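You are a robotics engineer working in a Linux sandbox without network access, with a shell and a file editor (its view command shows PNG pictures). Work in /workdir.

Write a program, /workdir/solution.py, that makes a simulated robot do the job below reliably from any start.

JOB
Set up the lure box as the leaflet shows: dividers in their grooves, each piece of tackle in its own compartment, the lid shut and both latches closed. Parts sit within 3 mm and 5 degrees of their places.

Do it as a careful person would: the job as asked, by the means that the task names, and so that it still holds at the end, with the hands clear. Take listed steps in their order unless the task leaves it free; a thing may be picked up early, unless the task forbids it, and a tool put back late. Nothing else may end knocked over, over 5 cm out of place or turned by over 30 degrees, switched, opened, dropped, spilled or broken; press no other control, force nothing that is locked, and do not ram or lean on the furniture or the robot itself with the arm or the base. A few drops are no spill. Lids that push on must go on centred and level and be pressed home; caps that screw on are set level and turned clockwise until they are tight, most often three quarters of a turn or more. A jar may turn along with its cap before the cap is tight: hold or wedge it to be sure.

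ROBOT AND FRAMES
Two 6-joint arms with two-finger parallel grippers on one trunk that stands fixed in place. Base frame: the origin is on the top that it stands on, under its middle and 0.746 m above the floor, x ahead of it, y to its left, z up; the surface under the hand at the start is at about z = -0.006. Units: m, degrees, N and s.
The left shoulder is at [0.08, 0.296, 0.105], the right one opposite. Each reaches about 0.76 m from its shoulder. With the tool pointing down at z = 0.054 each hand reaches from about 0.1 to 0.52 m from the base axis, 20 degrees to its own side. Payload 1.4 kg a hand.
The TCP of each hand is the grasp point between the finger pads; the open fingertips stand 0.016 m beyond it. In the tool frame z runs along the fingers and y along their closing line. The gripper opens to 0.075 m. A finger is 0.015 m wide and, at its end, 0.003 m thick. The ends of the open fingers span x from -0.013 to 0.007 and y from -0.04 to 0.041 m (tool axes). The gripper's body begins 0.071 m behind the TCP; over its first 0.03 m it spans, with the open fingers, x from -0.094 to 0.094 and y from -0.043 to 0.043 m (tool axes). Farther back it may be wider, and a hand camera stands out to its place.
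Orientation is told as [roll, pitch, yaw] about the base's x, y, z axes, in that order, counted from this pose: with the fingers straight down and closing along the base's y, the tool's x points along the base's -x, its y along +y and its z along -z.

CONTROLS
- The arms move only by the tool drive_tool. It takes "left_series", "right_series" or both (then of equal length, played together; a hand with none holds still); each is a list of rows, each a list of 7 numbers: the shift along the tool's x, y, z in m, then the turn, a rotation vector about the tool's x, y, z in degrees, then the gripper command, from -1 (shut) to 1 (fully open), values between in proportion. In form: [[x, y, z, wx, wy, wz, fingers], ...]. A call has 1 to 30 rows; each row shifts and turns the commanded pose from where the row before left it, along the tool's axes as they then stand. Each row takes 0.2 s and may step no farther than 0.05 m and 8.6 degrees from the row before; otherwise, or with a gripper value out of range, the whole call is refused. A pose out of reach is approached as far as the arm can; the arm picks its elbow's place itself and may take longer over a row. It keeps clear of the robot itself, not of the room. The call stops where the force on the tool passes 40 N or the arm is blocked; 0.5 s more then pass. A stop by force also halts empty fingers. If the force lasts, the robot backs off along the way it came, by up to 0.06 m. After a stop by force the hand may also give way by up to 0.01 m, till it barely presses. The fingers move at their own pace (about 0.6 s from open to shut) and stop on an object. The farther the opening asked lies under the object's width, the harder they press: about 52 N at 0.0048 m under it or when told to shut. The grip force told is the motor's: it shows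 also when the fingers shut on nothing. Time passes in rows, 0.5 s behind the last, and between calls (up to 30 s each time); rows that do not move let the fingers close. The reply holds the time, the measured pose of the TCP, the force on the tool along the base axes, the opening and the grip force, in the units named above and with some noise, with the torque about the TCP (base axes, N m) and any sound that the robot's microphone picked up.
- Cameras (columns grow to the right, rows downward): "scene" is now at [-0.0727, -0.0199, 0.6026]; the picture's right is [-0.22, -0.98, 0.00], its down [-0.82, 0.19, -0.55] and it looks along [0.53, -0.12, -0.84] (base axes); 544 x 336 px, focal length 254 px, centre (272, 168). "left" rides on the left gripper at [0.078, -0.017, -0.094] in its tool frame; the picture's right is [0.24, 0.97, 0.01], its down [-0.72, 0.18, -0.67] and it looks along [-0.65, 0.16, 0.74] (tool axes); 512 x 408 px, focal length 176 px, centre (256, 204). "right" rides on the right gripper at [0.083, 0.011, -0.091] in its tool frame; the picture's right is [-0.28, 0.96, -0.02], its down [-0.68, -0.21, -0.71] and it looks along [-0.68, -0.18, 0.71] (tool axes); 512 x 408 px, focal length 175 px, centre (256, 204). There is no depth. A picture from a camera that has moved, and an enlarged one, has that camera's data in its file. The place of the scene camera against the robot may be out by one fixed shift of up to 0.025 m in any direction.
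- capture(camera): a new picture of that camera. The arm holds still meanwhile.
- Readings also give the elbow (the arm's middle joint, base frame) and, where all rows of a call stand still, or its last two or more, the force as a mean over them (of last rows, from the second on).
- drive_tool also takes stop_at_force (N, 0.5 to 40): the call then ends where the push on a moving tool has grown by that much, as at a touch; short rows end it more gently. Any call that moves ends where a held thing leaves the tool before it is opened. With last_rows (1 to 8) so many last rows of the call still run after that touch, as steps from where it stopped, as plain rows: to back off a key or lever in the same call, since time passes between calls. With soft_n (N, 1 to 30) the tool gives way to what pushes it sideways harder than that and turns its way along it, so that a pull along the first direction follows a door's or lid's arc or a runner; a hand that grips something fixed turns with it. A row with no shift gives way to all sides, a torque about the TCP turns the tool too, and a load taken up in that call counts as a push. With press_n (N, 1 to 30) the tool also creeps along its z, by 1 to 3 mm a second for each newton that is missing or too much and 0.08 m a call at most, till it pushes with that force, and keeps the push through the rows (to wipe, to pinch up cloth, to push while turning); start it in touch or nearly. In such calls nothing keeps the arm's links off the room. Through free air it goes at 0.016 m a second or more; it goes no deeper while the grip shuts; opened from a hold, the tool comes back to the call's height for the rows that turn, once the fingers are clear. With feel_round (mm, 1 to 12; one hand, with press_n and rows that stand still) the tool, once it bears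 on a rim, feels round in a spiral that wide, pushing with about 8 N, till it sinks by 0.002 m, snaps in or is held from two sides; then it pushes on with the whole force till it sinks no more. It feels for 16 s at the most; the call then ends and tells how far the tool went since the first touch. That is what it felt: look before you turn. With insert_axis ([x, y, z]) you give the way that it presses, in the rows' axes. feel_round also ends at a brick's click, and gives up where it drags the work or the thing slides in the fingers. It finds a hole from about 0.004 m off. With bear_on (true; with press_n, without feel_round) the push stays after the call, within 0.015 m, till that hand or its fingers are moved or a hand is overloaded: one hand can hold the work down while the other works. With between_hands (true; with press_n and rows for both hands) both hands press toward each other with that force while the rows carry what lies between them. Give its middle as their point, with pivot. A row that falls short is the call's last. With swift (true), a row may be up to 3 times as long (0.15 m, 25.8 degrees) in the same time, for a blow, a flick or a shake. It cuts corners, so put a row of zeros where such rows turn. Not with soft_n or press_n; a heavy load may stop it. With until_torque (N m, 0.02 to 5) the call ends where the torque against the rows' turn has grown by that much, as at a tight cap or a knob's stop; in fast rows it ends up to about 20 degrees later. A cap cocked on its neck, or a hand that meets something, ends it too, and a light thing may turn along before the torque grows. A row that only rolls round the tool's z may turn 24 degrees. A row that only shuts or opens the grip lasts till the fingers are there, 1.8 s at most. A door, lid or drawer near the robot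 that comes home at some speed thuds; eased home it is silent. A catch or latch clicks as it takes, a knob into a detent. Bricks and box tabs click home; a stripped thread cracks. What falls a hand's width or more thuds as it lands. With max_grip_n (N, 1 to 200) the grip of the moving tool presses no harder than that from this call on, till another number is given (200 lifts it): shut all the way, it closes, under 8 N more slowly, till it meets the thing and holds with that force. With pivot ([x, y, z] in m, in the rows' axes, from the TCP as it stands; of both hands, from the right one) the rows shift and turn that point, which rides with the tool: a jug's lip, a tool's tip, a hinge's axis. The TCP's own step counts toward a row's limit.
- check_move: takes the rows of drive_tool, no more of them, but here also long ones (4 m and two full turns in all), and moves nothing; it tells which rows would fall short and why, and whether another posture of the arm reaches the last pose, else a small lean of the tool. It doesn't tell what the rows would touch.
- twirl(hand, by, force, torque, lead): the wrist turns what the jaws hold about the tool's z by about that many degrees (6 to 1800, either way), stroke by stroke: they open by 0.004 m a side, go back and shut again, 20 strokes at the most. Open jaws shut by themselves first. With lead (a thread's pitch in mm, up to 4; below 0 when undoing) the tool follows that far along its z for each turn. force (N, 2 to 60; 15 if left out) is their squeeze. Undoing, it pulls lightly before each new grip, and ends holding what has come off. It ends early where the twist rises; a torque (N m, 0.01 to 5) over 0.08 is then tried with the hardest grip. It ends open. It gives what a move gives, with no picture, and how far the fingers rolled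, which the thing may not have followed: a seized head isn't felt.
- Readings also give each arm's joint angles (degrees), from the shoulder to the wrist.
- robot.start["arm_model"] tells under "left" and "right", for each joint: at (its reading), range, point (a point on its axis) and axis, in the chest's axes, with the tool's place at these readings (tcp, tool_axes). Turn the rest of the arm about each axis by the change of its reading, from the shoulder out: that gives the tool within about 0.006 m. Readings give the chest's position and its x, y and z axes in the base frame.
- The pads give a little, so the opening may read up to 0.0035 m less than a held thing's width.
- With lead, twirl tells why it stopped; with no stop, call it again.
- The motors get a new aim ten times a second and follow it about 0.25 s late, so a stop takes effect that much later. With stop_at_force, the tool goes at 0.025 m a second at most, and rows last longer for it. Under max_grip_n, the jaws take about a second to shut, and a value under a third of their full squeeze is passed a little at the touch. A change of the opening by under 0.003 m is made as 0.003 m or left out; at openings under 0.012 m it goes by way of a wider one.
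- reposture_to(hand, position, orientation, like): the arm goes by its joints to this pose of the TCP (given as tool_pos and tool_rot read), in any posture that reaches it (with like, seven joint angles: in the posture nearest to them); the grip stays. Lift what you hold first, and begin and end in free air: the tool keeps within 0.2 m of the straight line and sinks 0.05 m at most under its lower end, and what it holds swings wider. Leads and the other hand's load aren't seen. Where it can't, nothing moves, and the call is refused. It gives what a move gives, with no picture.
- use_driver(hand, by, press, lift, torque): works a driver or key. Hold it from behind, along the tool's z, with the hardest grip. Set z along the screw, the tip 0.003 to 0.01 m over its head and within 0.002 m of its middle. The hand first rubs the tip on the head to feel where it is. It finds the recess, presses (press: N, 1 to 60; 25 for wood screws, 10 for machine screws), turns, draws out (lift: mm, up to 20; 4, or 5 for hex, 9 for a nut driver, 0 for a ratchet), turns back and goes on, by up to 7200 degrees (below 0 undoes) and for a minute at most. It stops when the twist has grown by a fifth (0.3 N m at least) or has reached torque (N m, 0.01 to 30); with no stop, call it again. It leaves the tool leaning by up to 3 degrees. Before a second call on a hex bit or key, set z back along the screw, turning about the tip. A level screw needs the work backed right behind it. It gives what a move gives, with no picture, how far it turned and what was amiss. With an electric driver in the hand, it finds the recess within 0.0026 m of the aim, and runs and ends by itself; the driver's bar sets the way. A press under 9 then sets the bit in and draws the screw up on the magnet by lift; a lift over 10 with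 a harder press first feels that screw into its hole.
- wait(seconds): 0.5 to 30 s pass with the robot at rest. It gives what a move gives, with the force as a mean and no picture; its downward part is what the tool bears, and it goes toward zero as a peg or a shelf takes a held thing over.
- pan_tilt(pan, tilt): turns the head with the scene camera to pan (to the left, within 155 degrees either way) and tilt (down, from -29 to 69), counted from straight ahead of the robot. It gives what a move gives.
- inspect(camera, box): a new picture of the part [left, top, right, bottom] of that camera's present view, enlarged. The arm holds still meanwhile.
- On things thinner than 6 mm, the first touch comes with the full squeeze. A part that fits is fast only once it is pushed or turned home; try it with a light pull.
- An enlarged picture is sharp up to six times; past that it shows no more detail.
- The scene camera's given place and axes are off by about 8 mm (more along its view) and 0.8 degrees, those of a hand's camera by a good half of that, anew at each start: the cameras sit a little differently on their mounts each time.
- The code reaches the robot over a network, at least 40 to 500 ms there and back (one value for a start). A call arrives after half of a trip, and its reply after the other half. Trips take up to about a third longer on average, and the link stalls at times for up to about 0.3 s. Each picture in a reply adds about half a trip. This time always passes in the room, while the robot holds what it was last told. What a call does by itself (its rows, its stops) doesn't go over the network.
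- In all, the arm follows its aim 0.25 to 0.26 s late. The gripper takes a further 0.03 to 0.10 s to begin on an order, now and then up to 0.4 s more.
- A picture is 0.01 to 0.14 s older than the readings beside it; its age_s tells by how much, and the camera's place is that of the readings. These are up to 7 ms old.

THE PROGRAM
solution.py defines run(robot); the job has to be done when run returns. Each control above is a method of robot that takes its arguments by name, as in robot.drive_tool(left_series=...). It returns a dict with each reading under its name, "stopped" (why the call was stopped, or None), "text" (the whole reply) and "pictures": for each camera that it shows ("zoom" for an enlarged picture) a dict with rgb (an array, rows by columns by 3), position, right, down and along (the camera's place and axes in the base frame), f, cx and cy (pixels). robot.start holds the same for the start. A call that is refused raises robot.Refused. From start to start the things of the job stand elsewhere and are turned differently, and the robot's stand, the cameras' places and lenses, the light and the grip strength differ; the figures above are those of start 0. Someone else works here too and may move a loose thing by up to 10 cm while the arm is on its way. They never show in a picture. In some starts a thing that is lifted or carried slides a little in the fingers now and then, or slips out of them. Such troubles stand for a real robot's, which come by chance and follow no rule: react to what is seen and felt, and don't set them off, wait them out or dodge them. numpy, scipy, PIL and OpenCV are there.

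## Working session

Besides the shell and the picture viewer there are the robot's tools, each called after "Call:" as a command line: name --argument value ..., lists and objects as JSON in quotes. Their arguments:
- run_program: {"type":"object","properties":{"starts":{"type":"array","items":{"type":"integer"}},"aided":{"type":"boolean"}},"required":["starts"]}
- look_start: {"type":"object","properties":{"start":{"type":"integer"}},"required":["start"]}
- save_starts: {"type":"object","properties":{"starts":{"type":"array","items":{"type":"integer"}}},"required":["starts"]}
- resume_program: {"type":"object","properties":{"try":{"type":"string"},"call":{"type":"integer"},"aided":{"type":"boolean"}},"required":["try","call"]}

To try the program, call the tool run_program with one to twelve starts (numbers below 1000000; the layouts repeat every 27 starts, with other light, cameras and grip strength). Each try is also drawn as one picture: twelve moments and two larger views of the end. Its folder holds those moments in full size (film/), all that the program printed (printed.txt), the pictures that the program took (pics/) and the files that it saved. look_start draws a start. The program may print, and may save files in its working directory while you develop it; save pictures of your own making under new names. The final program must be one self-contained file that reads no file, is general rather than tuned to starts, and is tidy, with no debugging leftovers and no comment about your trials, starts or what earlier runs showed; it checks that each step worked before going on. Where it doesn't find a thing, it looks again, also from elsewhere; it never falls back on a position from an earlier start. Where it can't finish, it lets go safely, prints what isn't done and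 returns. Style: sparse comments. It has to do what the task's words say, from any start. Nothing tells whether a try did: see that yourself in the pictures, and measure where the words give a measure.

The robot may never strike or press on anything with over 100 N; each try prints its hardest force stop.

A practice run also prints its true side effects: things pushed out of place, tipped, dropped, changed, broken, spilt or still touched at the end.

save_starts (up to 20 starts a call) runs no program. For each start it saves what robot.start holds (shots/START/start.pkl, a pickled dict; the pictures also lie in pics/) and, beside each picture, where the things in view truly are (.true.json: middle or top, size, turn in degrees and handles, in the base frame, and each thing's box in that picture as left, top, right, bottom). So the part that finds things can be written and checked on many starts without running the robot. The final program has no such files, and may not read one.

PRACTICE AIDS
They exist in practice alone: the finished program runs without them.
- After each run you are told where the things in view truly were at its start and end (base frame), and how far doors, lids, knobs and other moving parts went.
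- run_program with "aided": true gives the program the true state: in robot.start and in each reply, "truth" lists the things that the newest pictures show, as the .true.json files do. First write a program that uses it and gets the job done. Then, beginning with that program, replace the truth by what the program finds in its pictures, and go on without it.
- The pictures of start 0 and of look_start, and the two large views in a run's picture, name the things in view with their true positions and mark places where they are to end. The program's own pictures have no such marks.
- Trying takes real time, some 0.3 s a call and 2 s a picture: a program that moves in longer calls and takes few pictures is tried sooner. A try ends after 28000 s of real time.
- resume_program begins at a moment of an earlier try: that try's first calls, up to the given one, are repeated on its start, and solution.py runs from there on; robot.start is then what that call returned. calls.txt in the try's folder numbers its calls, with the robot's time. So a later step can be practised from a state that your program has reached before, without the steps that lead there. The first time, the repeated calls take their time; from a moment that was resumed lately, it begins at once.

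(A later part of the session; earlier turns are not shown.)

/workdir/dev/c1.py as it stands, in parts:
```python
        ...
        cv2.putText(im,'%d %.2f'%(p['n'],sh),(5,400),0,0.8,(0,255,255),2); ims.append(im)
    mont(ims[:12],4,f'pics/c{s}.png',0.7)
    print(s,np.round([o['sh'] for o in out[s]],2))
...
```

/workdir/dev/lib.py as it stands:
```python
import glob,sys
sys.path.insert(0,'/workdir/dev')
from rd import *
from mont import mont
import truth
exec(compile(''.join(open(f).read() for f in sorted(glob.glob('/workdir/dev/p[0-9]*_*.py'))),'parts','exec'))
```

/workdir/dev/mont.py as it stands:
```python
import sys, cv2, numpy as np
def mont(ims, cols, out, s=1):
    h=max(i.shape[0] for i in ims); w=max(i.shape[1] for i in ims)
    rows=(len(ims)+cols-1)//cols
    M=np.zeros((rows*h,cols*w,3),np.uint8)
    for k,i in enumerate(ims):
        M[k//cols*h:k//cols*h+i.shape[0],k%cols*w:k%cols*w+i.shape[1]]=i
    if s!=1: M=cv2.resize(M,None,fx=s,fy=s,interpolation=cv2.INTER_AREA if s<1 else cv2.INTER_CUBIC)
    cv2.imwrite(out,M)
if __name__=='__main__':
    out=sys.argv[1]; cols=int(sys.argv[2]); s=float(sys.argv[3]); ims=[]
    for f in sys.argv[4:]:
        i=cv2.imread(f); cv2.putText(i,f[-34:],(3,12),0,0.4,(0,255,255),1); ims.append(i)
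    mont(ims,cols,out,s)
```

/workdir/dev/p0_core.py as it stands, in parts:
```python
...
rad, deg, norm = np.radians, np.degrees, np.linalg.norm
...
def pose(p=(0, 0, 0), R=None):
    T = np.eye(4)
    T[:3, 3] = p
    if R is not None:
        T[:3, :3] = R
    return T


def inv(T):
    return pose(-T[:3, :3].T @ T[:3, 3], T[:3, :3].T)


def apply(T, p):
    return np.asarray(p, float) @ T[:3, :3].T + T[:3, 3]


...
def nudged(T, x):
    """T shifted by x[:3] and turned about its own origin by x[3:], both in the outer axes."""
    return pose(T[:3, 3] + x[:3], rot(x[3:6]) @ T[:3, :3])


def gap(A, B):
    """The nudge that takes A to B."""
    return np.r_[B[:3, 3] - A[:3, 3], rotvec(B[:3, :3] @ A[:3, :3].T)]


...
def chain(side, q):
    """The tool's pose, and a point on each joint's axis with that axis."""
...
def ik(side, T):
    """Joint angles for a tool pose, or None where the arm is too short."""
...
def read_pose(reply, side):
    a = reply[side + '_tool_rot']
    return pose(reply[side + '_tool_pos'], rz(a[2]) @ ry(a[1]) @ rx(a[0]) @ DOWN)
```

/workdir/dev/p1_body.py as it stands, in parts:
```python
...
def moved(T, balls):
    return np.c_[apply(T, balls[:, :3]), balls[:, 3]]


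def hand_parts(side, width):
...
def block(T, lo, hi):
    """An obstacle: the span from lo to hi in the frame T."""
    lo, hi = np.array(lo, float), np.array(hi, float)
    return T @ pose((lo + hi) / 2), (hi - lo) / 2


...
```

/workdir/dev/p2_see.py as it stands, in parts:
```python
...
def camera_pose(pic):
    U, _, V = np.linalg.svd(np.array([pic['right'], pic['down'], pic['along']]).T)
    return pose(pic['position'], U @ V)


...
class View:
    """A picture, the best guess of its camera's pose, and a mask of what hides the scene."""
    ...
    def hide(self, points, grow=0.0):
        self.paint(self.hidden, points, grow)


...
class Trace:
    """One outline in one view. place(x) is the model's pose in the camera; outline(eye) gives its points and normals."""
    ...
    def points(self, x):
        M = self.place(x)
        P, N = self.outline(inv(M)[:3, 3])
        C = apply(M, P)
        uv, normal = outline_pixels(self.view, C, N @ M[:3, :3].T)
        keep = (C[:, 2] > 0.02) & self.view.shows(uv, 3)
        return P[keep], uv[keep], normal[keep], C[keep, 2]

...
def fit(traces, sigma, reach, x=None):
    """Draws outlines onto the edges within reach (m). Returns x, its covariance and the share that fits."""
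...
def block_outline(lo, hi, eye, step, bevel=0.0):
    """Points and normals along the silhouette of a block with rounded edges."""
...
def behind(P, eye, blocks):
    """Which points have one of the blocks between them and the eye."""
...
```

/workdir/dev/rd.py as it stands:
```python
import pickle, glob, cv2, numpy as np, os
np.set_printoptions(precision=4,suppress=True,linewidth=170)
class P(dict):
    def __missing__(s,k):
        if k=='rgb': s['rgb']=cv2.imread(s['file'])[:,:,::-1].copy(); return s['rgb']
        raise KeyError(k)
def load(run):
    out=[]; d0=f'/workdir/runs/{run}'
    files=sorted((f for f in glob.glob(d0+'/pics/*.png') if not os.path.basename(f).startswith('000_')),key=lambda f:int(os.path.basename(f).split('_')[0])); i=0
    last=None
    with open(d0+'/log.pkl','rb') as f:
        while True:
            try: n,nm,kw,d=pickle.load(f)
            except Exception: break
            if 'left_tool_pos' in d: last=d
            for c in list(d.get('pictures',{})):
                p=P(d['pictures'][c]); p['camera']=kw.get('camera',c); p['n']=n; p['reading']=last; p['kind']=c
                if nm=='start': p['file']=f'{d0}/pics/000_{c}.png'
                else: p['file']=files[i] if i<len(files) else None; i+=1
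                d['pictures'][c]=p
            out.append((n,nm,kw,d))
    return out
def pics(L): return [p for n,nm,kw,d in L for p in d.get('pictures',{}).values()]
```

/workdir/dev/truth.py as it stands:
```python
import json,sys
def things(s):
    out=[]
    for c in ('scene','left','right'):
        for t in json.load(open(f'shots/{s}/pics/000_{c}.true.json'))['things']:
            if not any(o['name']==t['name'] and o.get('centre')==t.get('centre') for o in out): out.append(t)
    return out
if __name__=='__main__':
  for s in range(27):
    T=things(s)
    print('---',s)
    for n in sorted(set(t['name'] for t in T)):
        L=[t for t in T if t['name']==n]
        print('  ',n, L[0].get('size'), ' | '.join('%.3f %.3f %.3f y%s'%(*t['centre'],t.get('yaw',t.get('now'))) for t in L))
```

View /workdir/pics/a.png

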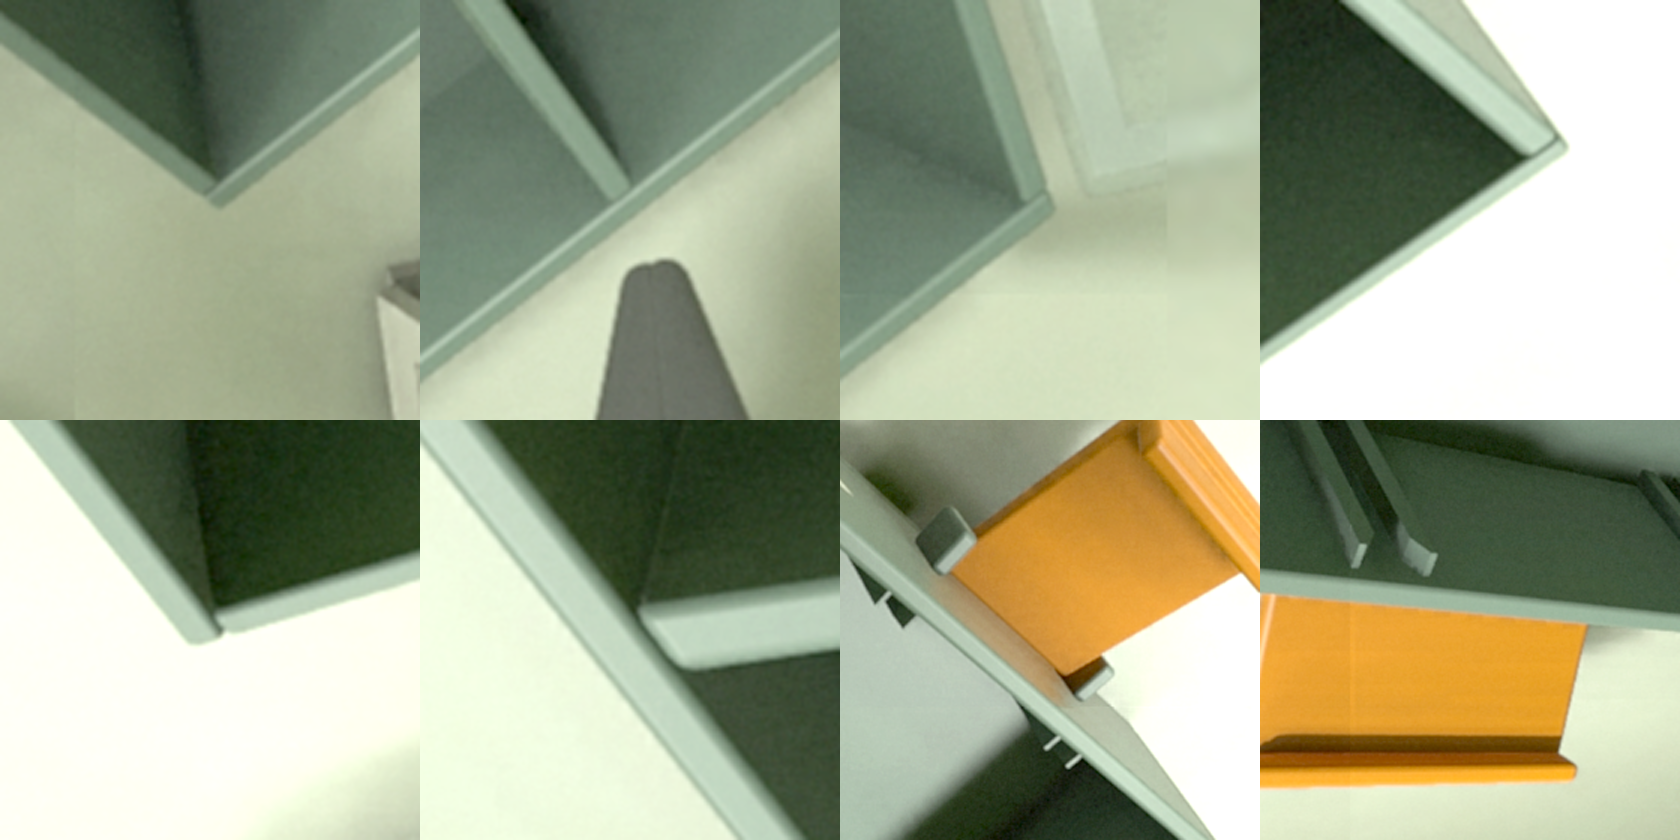

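```bash
cd /workdir
cat > dev/c5.py <<'EOF'
from lib import *
import pickle
D=pickle.load(open('dev/c1.pkl','rb'))
def outline(eye):
    P,N=block_outline([-.135,-.085,0],[.135,.085,.0447],eye,0.004,0.0007)
    ob=[block(pose(),[x-.024,-.122,.015],[x+.024,-.0855,.04]) for x in(-.075,.075)]
    k=~behind(eye+(P-eye)*1.5,eye,ob)&~((P[:,1]>0.08)&(P[:,2]>0.04)&(np.abs(np.abs(P[:,0])-0.075)<0.03))
    return P[k],N[k]
out={}
for s in D:
    PP={p['n']:p for p in pics(load(f'011_start{s}'))}; out[s]=[]; prev=None
    for o in D[s]:
        p=PP[o['n']]; v=View(p,camera_pose(p)); T=o['T']; X=inv(T)@v.T
        for b in hand_parts('right',p['reading']['right_gripper_width'])[:6]: v.hide(moved(T,b),0.008)
        tr=Trace(v,v.grey,4,lambda x: inv(nudged(T,x)@X)@o['B'],outline)
        x,cov,sh=fit([tr],[.03]*3+[.2]*3,0.003,o['x']); q=ik('right',T)
        out[s].append(dict(n=o['n'],q=q,dirn=np.sign(q-prev) if prev is not None else q*0,X=X,true=nudged(T,x),cov=cov,sh=sh)); prev=q
pickle.dump(out,open('dev/c5.pkl','wb'))
EOF
python dev/c5.py; cat > dev/c6.py <<'EOF'
from lib import *
import pickle,sys
D=pickle.load(open('dev/c5.pkl','rb'))
def torques(q):
    T,P,A=chain('right',q)
    m=[((P[1]+P[2])/2,1.2,1),((P[2]+P[3])/2,1.0,2),((P[3]+P[4])/2,0.45,3),(P[4],0.4,4),(apply(T,[-0.04,0,-0.1]),0.8,5)]
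    return np.array([sum(np.cross(c-P[j],[0,0,-9.81*w])@A[j] for c,w,k in m if k>=j) for j in range(6)])
feats={'off':lambda o:np.ones(6)*2,'tau':lambda o:o['tau']*np.array([0,.3,.3,1,1,0]),'sgn':lambda o:np.tanh(o['tau']/np.array([1,.3,.3,.1,.1,.01]))*.5,'dir':lambda o:o['dirn']*.5,
 'gain':lambda o:(o['q']-[0,20,90,40,0,0])*.02,'sin':lambda o:np.sin(rad(o['q'])),'cos':lambda o:np.cos(rad(o['q'])),'sin2':lambda o:np.sin(rad(2*o['q'])),'cos2':lambda o:np.cos(rad(2*o['q']))}
def sk(v): return np.cross(np.eye(3),v)
def build(O,fs,sj,base=0.001):
    A=[];y=[];R=[]
    for o in O:
        T,P,Ax=chain('right',o['q']); o['tau']=torques(o['q'])
        J=np.vstack([np.cross(Ax,T[:3,3]-P).T,Ax.T])*rad(1); o['J']=J
        Rm=T[:3,:3]; c=Rm@o['X'][:3,3]
        Jc=np.block([[Rm*0.003,sk(c)@Rm*0.006],[np.zeros((3,3)),Rm*0.006]])
        A.append(np.hstack([Jc,np.eye(6)[:,:3]*base]+[J*feats[f](o) for f in fs])); y.append(gap(T,o['true'])); R.append(o['cov']*4+J@J.T*sj**2)
    return A,y,R
from scipy.linalg import block_diag
def ev(O,fs,sj,base=0.001):
    A,y,R=build(O,fs,sj,base); A=np.vstack(A); y=np.concatenate(y); S=A@A.T+block_diag(*R); a=np.linalg.solve(S,y)
    return -0.5*(y@a+np.linalg.slogdet(S)[1]),A.T@a,(y-A@(A.T@a)).reshape(-1,6),R
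if __name__=='__main__':
  for s in D:
    O=[o for o in D[s] if o['sh']>0.75]
    for k in range(4):
        _,x,r,R=ev(O,list(feats),0.1); m=np.array([a@np.linalg.solve(b,a) for a,b in zip(r,R)])
        if m.max()>25: O.pop(m.argmax())
    print('start',s,len(O))
    for fs in (['off'],['off','tau'],['off','sgn'],['off','dir'],['off','gain'],['off','sin','cos'],['off','sin2','cos2'],['off','tau','sgn'],['off','tau','dir'],['off','tau','sgn','dir'],['off','tau','sgn','dir','gain'],list(feats)):
        e=[ev(O,fs,sj)[0] for sj in (.02,.05,.1,.2,.3)]; print('  ',fs,round(max(e)),(.02,.05,.1,.2,.3)[np.argmax(e)])
    _,x,r,R=ev(O,['off','tau','sgn','dir'],0.1)
    print('cam',(x[:3]*3).round(1),deg(x[3:6]*.006).round(2),'off',(x[9:15]*2).round(2),'\ntau',(x[15:21]*[0,.3,.3,1,1,0]).round(2),'sgn',(x[21:27]*.5).round(2),'dir',(x[27:33]*.5).round(2))
EOF
python dev/c6.py
```

```text
start 0 26
   ['off'] 736 0.3
   ['off', 'tau'] 733 0.3
   ['off', 'sgn'] 733 0.3
   ['off', 'dir'] 735 0.3
   ['off', 'gain'] 729 0.3
   ['off', 'sin', 'cos'] 729 0.3
   ['off', 'sin2', 'cos2'] 723 0.3
   ['off', 'tau', 'sgn'] 730 0.3
   ['off', 'tau', 'dir'] 731 0.3
   ['off', 'tau', 'sgn', 'dir'] 729 0.3
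   ['off', 'tau', 'sgn', 'dir', 'gain'] 726 0.3
   ['off', 'tau', 'sgn', 'dir', 'gain', 'sin', 'cos', 'sin2', 'cos2'] 720 0.3
cam [0.8 0.4 4.6] [ 0.71  0.08 -0.01] off [-0.29 -0.78 -1.42  0.16 -0.4   0.66] 
tau [ 0.    0.07  0.35  0.   -0.01  0.  ] sgn [ 0.   -0.05 -0.09  0.28  0.19 -0.07] dir [-0.25  0.14  0.13  0.04 -0.07  0.  ]
start 3 25
   ['off'] 299 0.3
   ['off', 'tau'] 299 0.3
   ['off', 'sgn'] 299 0.3
   ['off', 'dir'] 295 0.3
   ['off', 'gain'] 303 0.3
   ['off', 'sin', 'cos'] 320 0.3
   ['off', 'sin2', 'cos2'] 324 0.3
   ['off', 'tau', 'sgn'] 301 0.3
   ['off', 'tau', 'dir'] 292 0.3
   ['off', 'tau', 'sgn', 'dir'] 294 0.3
   ['off', 'tau', 'sgn', 'dir', 'gain'] 307 0.3
   ['off', 'tau', 'sgn', 'dir', 'gain', 'sin', 'cos', 'sin2', 'cos2'] 326 0.3
cam [8.2 4.6 1.3] [-0.49 -0.5  -0.12] off [-0.16  1.71 -0.92  2.42  1.07 -0.05] 
tau [ 0.   -0.13  0.01 -0.89 -2.44  0.  ] sgn [ 0.    0.11 -0.06  0.28  0.37  0.12] dir [-0.07 -0.13 -0.15  0.   -0.   -0.01]
start 17 23
   ['off'] 464 0.3
   ['off', 'tau'] 472 0.3
   ['off', 'sgn'] 469 0.3
   ['off', 'dir'] 474 0.3
   ['off', 'gain'] 473 0.3
   ['off', 'sin', 'cos'] 475 0.3
   ['off', 'sin2', 'cos2'] 475 0.3
   ['off', 'tau', 'sgn'] 471 0.3
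   ['off', 'tau', 'dir'] 477 0.3
   ['off', 'tau', 'sgn', 'dir'] 476 0.3
   ['off', 'tau', 'sgn', 'dir', 'gain'] 473 0.3
   ['off', 'tau', 'sgn', 'dir', 'gain', 'sin', 'cos', 'sin2', 'cos2'] 473 0.3
cam [ 7.7 -1.1 -6.4] [0.71 0.46 0.04] off [-0.22 -2.43  2.89 -2.11 -0.76 -0.16] 
tau [ 0.    0.16 -0.11 -0.11  1.33  0.  ] sgn [ 0.   -0.15  0.18  0.16  0.17 -0.22] dir [-0.15  0.06  0.13  0.04 -0.21 -0.13]
start 21 20
   ['off'] 422 0.3
   ['off', 'tau'] 429 0.3
   ['off', 'sgn'] 428 0.3
   ['off', 'dir'] 424 0.3
   ['off', 'gain'] 429 0.3
   ['off', 'sin', 'cos'] 429 0.3
   ['off', 'sin2', 'cos2'] 429 0.3
   ['off', 'tau', 'sgn'] 433 0.3
   ['off', 'tau', 'dir'] 428 0.3
   ['off', 'tau', 'sgn', 'dir'] 432 0.3
   ['off', 'tau', 'sgn', 'dir', 'gain'] 430 0.3
   ['off', 'tau', 'sgn', 'dir', 'gain', 'sin', 'cos', 'sin2', 'cos2'] 430 0.3
cam [-11.1  -5.4   4.5] [0.03 0.37 0.16] off [-1.17  0.53  0.92  2.13  0.69  1.3 ] 
tau [ 0.    0.1  -0.09  3.73 -3.54  0.  ] sgn [ 0.   -0.53  0.06 -0.6   0.48 -0.17] dir [-0.22 -0.1   0.04  0.06  0.04  0.07]
```

```bash
cd /workdir && cat > dev/c7.py <<'EOF'
from c6 import *
for s in (3,21):
    O=[o for o in D[s] if o['sh']>0.75]
    for o in O: o['cov']=o['cov']*10+np.diag([.001]*3+[.003]*3)**2
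    _,x,r,R=ev(O,['off'],0.3,0.01)
    print('cam',(x[:3]*3).round(1),deg(x[3:6]*.006).round(2),'base',(x[6:9]*10).round(1),'off',(x[9:15]*2).round(2))
    for o,a in zip(O,r):
        Rm=o['true'][:3,:3]
        print(o['n'],'%.2f'%o['sh'],'sd %.1f'%(np.sqrt(np.trace(o['cov'][:3,:3])/10)*1e3),(a[:3]*1e3).round(1),deg(a[3:]).round(1),'dq',np.linalg.solve(o['J'],a).round(1),o['q'].round().astype(int))
EOF
python dev/c7.py
```

```text
cam [8.1 4.  1.1] [-0.24 -0.25 -0.06] base [ 4.7 -3.6 -4.6] off [ 0.84  0.83 -1.89  3.64  0.73  0.92]
8 0.76 sd 0.7 [-4.2 -1.7 -5.2] [ 0.1 -1.5  0.8] dq [ 0.3 -2.5  2.7 -1.8  0.4 -0.5] [ 19 -20 119  82  10  90]
12 0.89 sd 1.0 [-10.4  -4.4   2.4] [ 0.7 -0.3  0.2] dq [-0.9 -2.8  1.   1.4 -0.7 -1. ] [ 18 -27 117  81  -6  34]
15 0.92 sd 0.7 [ 5.8 -5.7 -3.4] [ 2.8  1.9 -0.2] dq [-3.1  1.7 -1.4  0.5 -3.1 -3.1] [ 18   7  99  77   3 -34]
19 0.79 sd 1.1 [9.9 2.8 1.5] [-2.1  2.4  0.2] dq [ 1.2  4.7 -4.4  2.6  1.6  1.1] [ 12  -1 104  81   5 -98]
22 0.93 sd 0.9 [-0.5  1.9 -0.6] [-0.  -0.5 -0.4] dq [ 0.4  0.1  0.  -0.2  0.2  0.8] [ 42  14  98  81  16 -14]
25 0.95 sd 0.6 [-1.1 -1.1  0.8] [ 0.3 -0.6  0.2] dq [-0.3 -0.9  0.5 -0.2 -0.1 -0.4] [ 20 -16 121  70 -10 -91]
28 0.83 sd 0.7 [-3.   3.3 -3.3] [-1.5 -1.4  0.4] dq [ 1.9 -2.   1.8 -1.6  1.4  1.5] [ -2 -10 115  76 -11  42]
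30 0.77 sd 1.2 [  3.1 -11.6  -0.2] [ 1.5  0.5 -0.2] dq [-4.1  1.3 -1.2  1.  -1.8 -3.8] [   0  -10  103   82   -8 -103]
32 0.84 sd 0.7 [ 2.3 -7.3 -3.2] [ 1.5 -0.   0.2] dq [-2.5  0.7  0.3 -1.  -1.2 -2.9] [ -2   0 108  79   0  71]
34 0.85 sd 0.7 [ 4.3 -0.9  1. ] [-0.5  2.7  0.6] dq [-0.3  3.7 -2.8  1.9  0.  -0.9] [  8 -15 122  67  -1  28]
38 0.98 sd 0.6 [-0.5  2.6 -1.7] [-0.6 -0.7 -0.2] dq [ 1.   0.   0.4 -0.5  0.9  1.2] [ 32   6 104  73   7   7]
40 0.90 sd 0.6 [ 0.5  2.6 -1.2] [-0.   0.   0.1] dq [ 0.6  0.5 -0.1 -0.4  0.   0.5] [ 31 -15 124  68   2 -47]
42 0.80 sd 0.8 [ -8.1 -10.3   4.3] [1.4 1.  0.1] dq [-2.5 -2.8  0.6  1.5 -2.1 -2.3] [ 38 -20 112  79  16  23]
44 0.85 sd 0.7 [ 1.3  4.5 -0.4] [-0.4 -0.3 -0.1] dq [ 1.9  0.2 -0.  -0.6  0.9  1.9] [ 11 -26 126  69  -8 -24]
46 0.82 sd 1.0 [-3.9  5.7 -6.3] [-1.7 -1.  -0.2] dq [ 4.7 -1.5  1.8 -1.2  2.4  4.6] [ 12 -31 130  74  -4  53]
48 1.00 sd 2.0 [-2.2  0.4 -1.6] [ 0.8 -0.3 -0.4] dq [ 0.  -0.9  1.2 -0.9 -0.5  0.4] [ 33  -2 110  77  -4 -85]
52 0.92 sd 0.7 [1.8 3.1 0.5] [-0.3  0.   0. ] dq [ 0.9  0.6 -0.5 -0.2  0.4  0.8] [ 11 -17 122  62 -11 -36]
54 0.94 sd 0.7 [3.4 4.9 0.2] [-0.  -0.3 -0. ] dq [ 1.3  0.6 -0.5 -0.6  0.1  1.3] [ 10 -16 117  79  -9 -32]
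58 0.92 sd 1.3 [-11.   13.4  -2.4] [-4.3 -4.8  0.2] dq [-2.  -9.7  5.1 -0.  -1.  -3. ] [-57 -24 146  71 -33  58]
60 0.86 sd 0.6 [-0.6 -3.5  2.5] [ 0.2 -0.7 -0.3] dq [-0.8 -0.9  0.3  0.1  0.  -0.5] [  9   4 106  80 -18 -66]
62 0.88 sd 1.4 [-2.  -0.9 -0.1] [ 0.6 -0.4  0.1] dq [-0.4 -0.9  0.8 -0.5 -0.5 -0.6] [  8   5 106  74   7 -15]
64 0.77 sd 0.9 [2.7 4.5 1.3] [-0.4 -0.3  0. ] dq [ 1.6  0.3 -0.6 -0.2  0.5  1.5] [  2 -16 110  83  -2 -18]
66 0.76 sd 0.8 [ 7.5 -3.9 -2.2] [1.6 1.3 0.4] dq [-3.8  1.7 -0.9 -0.1 -2.5 -3.9] [ 22 -20 116  77  -2 -69]
68 0.83 sd 1.0 [-0.9 -2.4 -5.4] [0.9 0.7 0.5] dq [-1.5  0.4  1.2 -0.6 -1.1 -1.9] [  1 -18 110  81  -9  83]
70 0.85 sd 0.7 [-0.5  4.   0.9] [-1.3 -1.5  0. ] dq [ 1.4 -1.2  0.7 -1.1  1.2  1.7] [ 10  16  94  82 -10  -2]
72 0.79 sd 1.0 [-13.7   5.5   5.9] [-4.5 -1.1 -1.3] dq [ 6.5 -2.1  0.7  1.2  4.7  7.8] [ 19 -15 117  78  -4 -68]
74 0.98 sd 1.0 [ 5.4 -8.1 -2.3] [0.8 0.5 0.2] dq [-2.6 -0.1  0.5 -1.3 -0.9 -3. ] [ 30   2 108  73  20  36]
76 0.83 sd 0.8 [-2.1  8.4  1.4] [-2.9 -0.1 -1.8] dq [ 3.1 -1.6  0.7 -0.4  2.3  5.2] [ -6  -1 108  78 -10  16]
78 0.93 sd 0.8 [ 1.1  3.5 -0.7] [ 0.1 -0.3 -0.4] dq [ 1.2  0.   0.2 -0.6  0.4  1.6] [  7 -28 118  72  -2 -55]
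cam [-8.  -5.2 -0.5] [ 0.2  -0.01  0.17] base [ 5.  -1.7  0.8] off [-0.49  1.37  0.44  2.13  0.71  2.03]
8 0.93 sd 1.2 [-0.9  2.6  4.4] [ 0.5  0.1 -0.3] dq [ 0.3 -0.  -1.   0.8 -0.5  0.6] [ 39  -9 110  82   9 110]
12 0.93 sd 1.1 [12.8  7.6 22.7] [-5.3  7.6 -0.2] dq [ -1.2  12.3 -14.5  11.4  -0.9  -0.9] [ 40 -16 110  76  -2  56]
15 0.88 sd 0.7 [0.8 2.4 3.6] [ 0.1 -0.6 -0.1] dq [ 0.4 -0.1 -0.8  0.4  0.2  0.5] [ 30  17  87  79   3 -22]
19 0.75 sd 1.0 [10.   3.4 -0.1] [-2.5  3.1 -0.1] dq [ 0.1  5.8 -5.8  3.9  0.7  0.2] [ 28   7  97  83   4 -82]
22 0.91 sd 1.5 [-2.7 -0.6 -3.8] [ 0.5 -0.5 -0.3] dq [ 0.  -1.2  2.  -1.6 -0.2  0.3] [ 28   2 104  82 -11  65]
25 0.91 sd 1.2 [ 1.4 -2.  -0.6] [ 0.5  0.2 -0.2] dq [-0.9 -0.1  0.2 -0.1 -0.7 -0.7] [ 36  -5 112  65  -9 -74]
28 0.99 sd 1.2 [ 1.  -2.3 -3.1] [ 0.2 -0.2  0.2] dq [-0.7 -0.   0.7 -0.8 -0.2 -0.9] [ 18  -6 111  72 -11  62]
32 0.86 sd 0.9 [-9.9  0.1 -1.9] [ 1.  -5.   1.6] dq [ 0.9 -6.3  6.6 -5.3  0.5 -0.7] [ 15   4 104  78  -2  88]
34 0.94 sd 8.1 [ 3.1 -6.4 -4.2] [ 0.6 -0.2 -0.4] dq [-2.  -0.5  1.4 -1.4 -0.7 -1.5] [ 28  -6 115  65   0  48]
36 0.88 sd 0.7 [-9.9 -0.   0.5] [-0.7 -0.7  0.1] dq [ 1.9 -2.6  1.6  0.2  1.6  1.3] [ 26 -21 131  46 -17 -68]
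38 0.92 sd 0.6 [ 4.1 -0.6  1.8] [ 1.1 -0.  -0.4] dq [-0.9 -0.1 -0.4 -0.2 -0.7 -0.6] [42 19 87 78  7 17]
46 0.83 sd 0.7 [ 2.2  0.2 -1.4] [-0.1  0.3  0. ] dq [-0.3  0.7 -0.2 -0.2 -0.2 -0.3] [ 33 -16 122  62  -3  -3]
48 0.81 sd 7.4 [-1.1  4.   4.8] [-3.3  0.1 -0.3] dq [ 3.3  2.3 -3.2  3.   3.   3.2] [ 38 -19 124  68  -1  79]
50 1.00 sd 1.1 [-1.5  0.9 -2.8] [ 0.1 -0.2 -0.3] dq [ 0.3 -0.2  0.9 -0.9  0.1  0.6] [ 45  12  95  78  -4 -74]
52 0.99 sd 0.9 [-4.4  3.1 -4. ] [-0.1 -0.7 -0.2] dq [ 1.4 -0.5  1.5 -1.4  0.3  1.7] [  45    4  106   78    2 -103]
54 0.79 sd 0.9 [ 2.8  2.  -2.6] [ 0.9 -0.1  0.3] dq [-0.3  0.3  0.4 -0.9 -0.9 -0.5] [ 13 -13 107  83 -12 -32]
56 0.86 sd 0.7 [5.  0.5 0.4] [0.4 0.5 0.2] dq [-0.9  1.3 -1.2  0.3 -0.9 -0.9] [ 29 -10 115  57  -8 -18]
58 0.86 sd 0.7 [ 2.1  0.3 -1.4] [ 0.9 -0.1 -0.3] dq [-0.7 -0.1  0.4 -0.8 -0.7 -0.4] [ 29  -8 110  76  -8 -12]
60 0.86 sd 1.3 [-0.5 -3.2 -2.5] [ 0.7 -0.5  0.2] dq [-1.  -0.7  1.5 -1.2 -0.7 -1.2] [  9  -1 101  76 -10  85]
62 0.99 sd 11.2 [-4.   9.7 -0.8] [-1.7 -1.7  0.4] dq [ 6.3 -5.5  1.5 -1.5  2.5  6.4] [-17 -48 153  63 -32 103]
66 0.91 sd 1.5 [4.  3.8 3.5] [-1.1  2.4 -0.2] dq [ 0.3  3.5 -4.3  3.5 -0.   0.5] [24 13 96 79  6 -1]
68 0.94 sd 0.8 [ 3.5 -2.4  0.1] [ 1.   0.3 -0.1] dq [-1.6  0.4 -0.3 -0.1 -1.1 -1.5] [ 25  -9 103  83   0   3]
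70 0.82 sd 0.7 [-2.5 -5.1 -2.2] [ 0.9 -3.7  0.4] dq [ 0.8 -3.7  4.7 -3.9  2.   0.7] [  47   -1  113   74   16 -102]
72 0.77 sd 1.1 [-9.7  4.2  2.5] [-3.  -1.5 -0.1] dq [ 4.4 -0.1  0.   1.   3.6  4.2] [ 42  -7 107  74   1 -54]
```

```bash
cd /workdir && cat > dev/c8.py <<'EOF'
from c6 import *
exec("def outline"+open('dev/c5.py').read().split("def outline")[1].split("out={}")[0])
D1=pickle.load(open('dev/c1.pkl','rb'))
for s in D:
    PP={p['n']:p for p in pics(load(f'011_start{s}'))}; B=D1[s][0]['B']; O=D[s]
    for it in range(4):
        w=np.ones(len(O))
        for k in range(6):
            OO=[dict(o,cov=(o['cov']*4+np.diag([.001]*3+[.003]*3)**2)*ww*(1+((1-o['sh'])/0.1)**2)) for o,ww in zip(O,w)]
            _,x,r,R=ev(OO,['off','tau'],0.15,0.002); w=1+(norm(r[:,:3],axis=1)/0.003)**2
        ims=[]
        for o,a in zip(O,r):
            p=PP[o['n']]; v=View(p,camera_pose(p)); T=read_pose(p['reading'],'right')
            for b in hand_parts('right',p['reading']['right_gripper_width'])[:6]: v.hide(moved(T,b),0.008)
            T0=nudged(o['true'],-a)
            tr=Trace(v,v.grey,4,lambda x: inv(nudged(T0,x)@o['X'])@B,outline)
            x_,o['cov'],o['sh']=fit([tr],[.003]*3+[.01]*3,0.004); x_,o['cov'],o['sh']=fit([tr],[.03]*3+[.1]*3,0.001,x_); o['true']=nudged(T0,x_)
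            im=p['rgb'][:,:,::-1].copy(); im[v.hidden>0]=im[v.hidden>0]*0.8+(40,0,0)
            for u in tr.points(x_)[1]: cv2.circle(im,tuple(np.round(u).astype(int)),1,(0,0,255),-1)
            cv2.putText(im,'%d %.2f'%(o['n'],o['sh']),(5,400),0,0.8,(0,255,255),2); ims.append(im)
    mont([ims[i] for i in np.argsort([o['sh'] for o in O])[:6]],3,f'pics/c{s}.png',1)
    print(s,np.round([o['sh'] for o in O],2)); print((norm(r[:,:3],axis=1)*1e3).round(1))
pickle.dump(D,open('dev/c5.pkl','wb'))
EOF
python dev/c8.py; python dev/c6.py | grep -v "sin\|gain"
```

```text
0 [0.91 0.94 0.93 0.94 0.93 0.91 0.83 0.89 0.96 0.8  0.95 0.91 0.92 0.78 0.66 0.97 0.91 0.95 0.95 0.91 0.93 0.96 0.84 0.91 0.98 1.   0.94 0.86 1.   0.84 0.8  0.95]
[ 2.9  1.7  3.5  3.2  2.6  1.9  1.4  5.2  0.6  5.   2.6  5.5  2.9  3.8  2.3  1.7  1.5  1.   2.   4.6  2.5  2.9  5.9  3.   2.3  3.  12.5  2.4  1.6  2.9  2.3  2.7]
3 [0.75 0.8  0.89 0.56 0.93 0.81 0.83 0.48 0.83 0.85 0.87 0.98 0.9  0.81 0.84 0.89 1.   0.52 0.92 0.94 0.74 0.29 0.7  0.88 0.76 0.86 0.91 0.85 0.9  0.87 0.75 0.93]
[4.5 1.6 4.5 2.2 1.5 6.8 5.8 6.3 4.5 5.3 1.6 2.4 2.6 0.7 2.  5.1 5.3 4.4 1.5 3.3 8.1 3.8 8.6 2.8 3.9 7.2 5.6 4.6 9.4 2.7 4.2 1. ]
17 [0.87 0.84 0.78 0.6  0.97 0.82 0.89 0.79 0.84 0.67 0.84 0.92 0.77 0.7  0.66 0.7  0.74 0.99 0.66 0.59 0.69 0.88 0.84 0.66 0.7  0.82 0.83 0.82 0.87 0.74 0.85 0.8 ]
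[ 9.   8.1  2.8  5.3  1.6  1.6  1.   1.9  5.4  2.3  1.8  8.1  4.6  7.8  3.5  3.3  2.2  1.7  4.6  7.3  0.7  6.1  2.   4.4  5.3  3.5 12.   1.6  6.   4.9  2.2  7.3]
21 [0.8  0.79 0.85 0.74 0.77 0.91 0.99 0.61 0.93 0.94 0.87 0.85 0.84 0.79 0.63 0.83 0.79 1.   0.99 0.77 0.69 0.86 0.86 0.98 0.83 0.95 0.94 0.92 0.95 0.62 0.72 0.73]
[ 4.2  8.1  5.6  8.6  9.2  1.5  2.8  1.2  6.   8.   3.6  3.1  3.4  3.2 13.1  2.3  4.2  4.1  7.4 10.4  2.8  1.8  2.7  7.4  3.2  3.1  4.3  6.8  9.6 11.8  5.7  3.5]
start 0 27
   ['off'] 793 0.2
   ['off', 'tau'] 790 0.2
   ['off', 'sgn'] 789 0.2
   ['off', 'dir'] 787 0.2
   ['off', 'tau', 'sgn'] 787 0.2
   ['off', 'tau', 'dir'] 784 0.2
   ['off', 'tau', 'sgn', 'dir'] 781 0.2
cam [-0.2  2.4  1.8] [ 0.94  0.31 -0.05] off [-0.58 -0.61 -1.76  0.69 -0.57  0.38] 
tau [ 0.    0.09  0.33  0.03 -0.42  0.  ] sgn [ 0.   -0.04 -0.11 -0.    0.23 -0.01] dir [-0.14 -0.11 -0.03 -0.05  0.   -0.03]
start 3 21
   ['off'] 547 0.3
   ['off', 'tau'] 554 0.3
   ['off', 'sgn'] 547 0.3
   ['off', 'dir'] 543 0.3
   ['off', 'tau', 'sgn'] 552 0.3
   ['off', 'tau', 'dir'] 547 0.3
   ['off', 'tau', 'sgn', 'dir'] 545 0.3
cam [6.1 5.6 4.1] [ 0.34 -0.28 -0.13] off [ 0.16  1.89 -1.35  3.36  0.44  0.35] 
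tau [ 0.   -0.23 -0.02 -0.01  0.09  0.  ] sgn [ 0.    0.12 -0.08 -0.13  0.29 -0.02] dir [-0.07  0.18 -0.   -0.11 -0.03  0.05]
start 17 16
   ['off'] 419 0.3
   ['off', 'tau'] 425 0.3
   ['off', 'sgn'] 419 0.3
   ['off', 'dir'] 419 0.3
   ['off', 'tau', 'sgn'] 424 0.3
   ['off', 'tau', 'dir'] 422 0.3
   ['off', 'tau', 'sgn', 'dir'] 422 0.3
cam [ 5.8 -0.7 -3.2] [1.07 0.47 0.04] off [ 0.19 -2.72 -1.24 -0.94 -0.68  0.24] 
tau [ 0.    0.22  0.49 -0.01  0.73  0.  ] sgn [ 0.   -0.17 -0.08 -0.09  0.36 -0.14] dir [-0.14  0.15  0.18  0.08  0.01 -0.11]
start 21 21
   ['off'] 537 0.3
   ['off', 'tau'] 540 0.3
   ['off', 'sgn'] 536 0.3
   ['off', 'dir'] 533 0.3
   ['off', 'tau', 'sgn'] 538 0.3
   ['off', 'tau', 'dir'] 533 0.3
   ['off', 'tau', 'sgn', 'dir'] 532 0.3
cam [-8.5 -6.2  5.7] [-0.1  -0.05  0.17] off [-1.34  2.09 -0.8   3.3   0.17  1.27] 
tau [ 0.   -0.05  0.    1.02 -0.97  0.  ] sgn [ 0.   -0.41 -0.05 -0.17  0.19  0.26] dir [-0.17 -0.05 -0.   -0.02 -0.02 -0.05]
```

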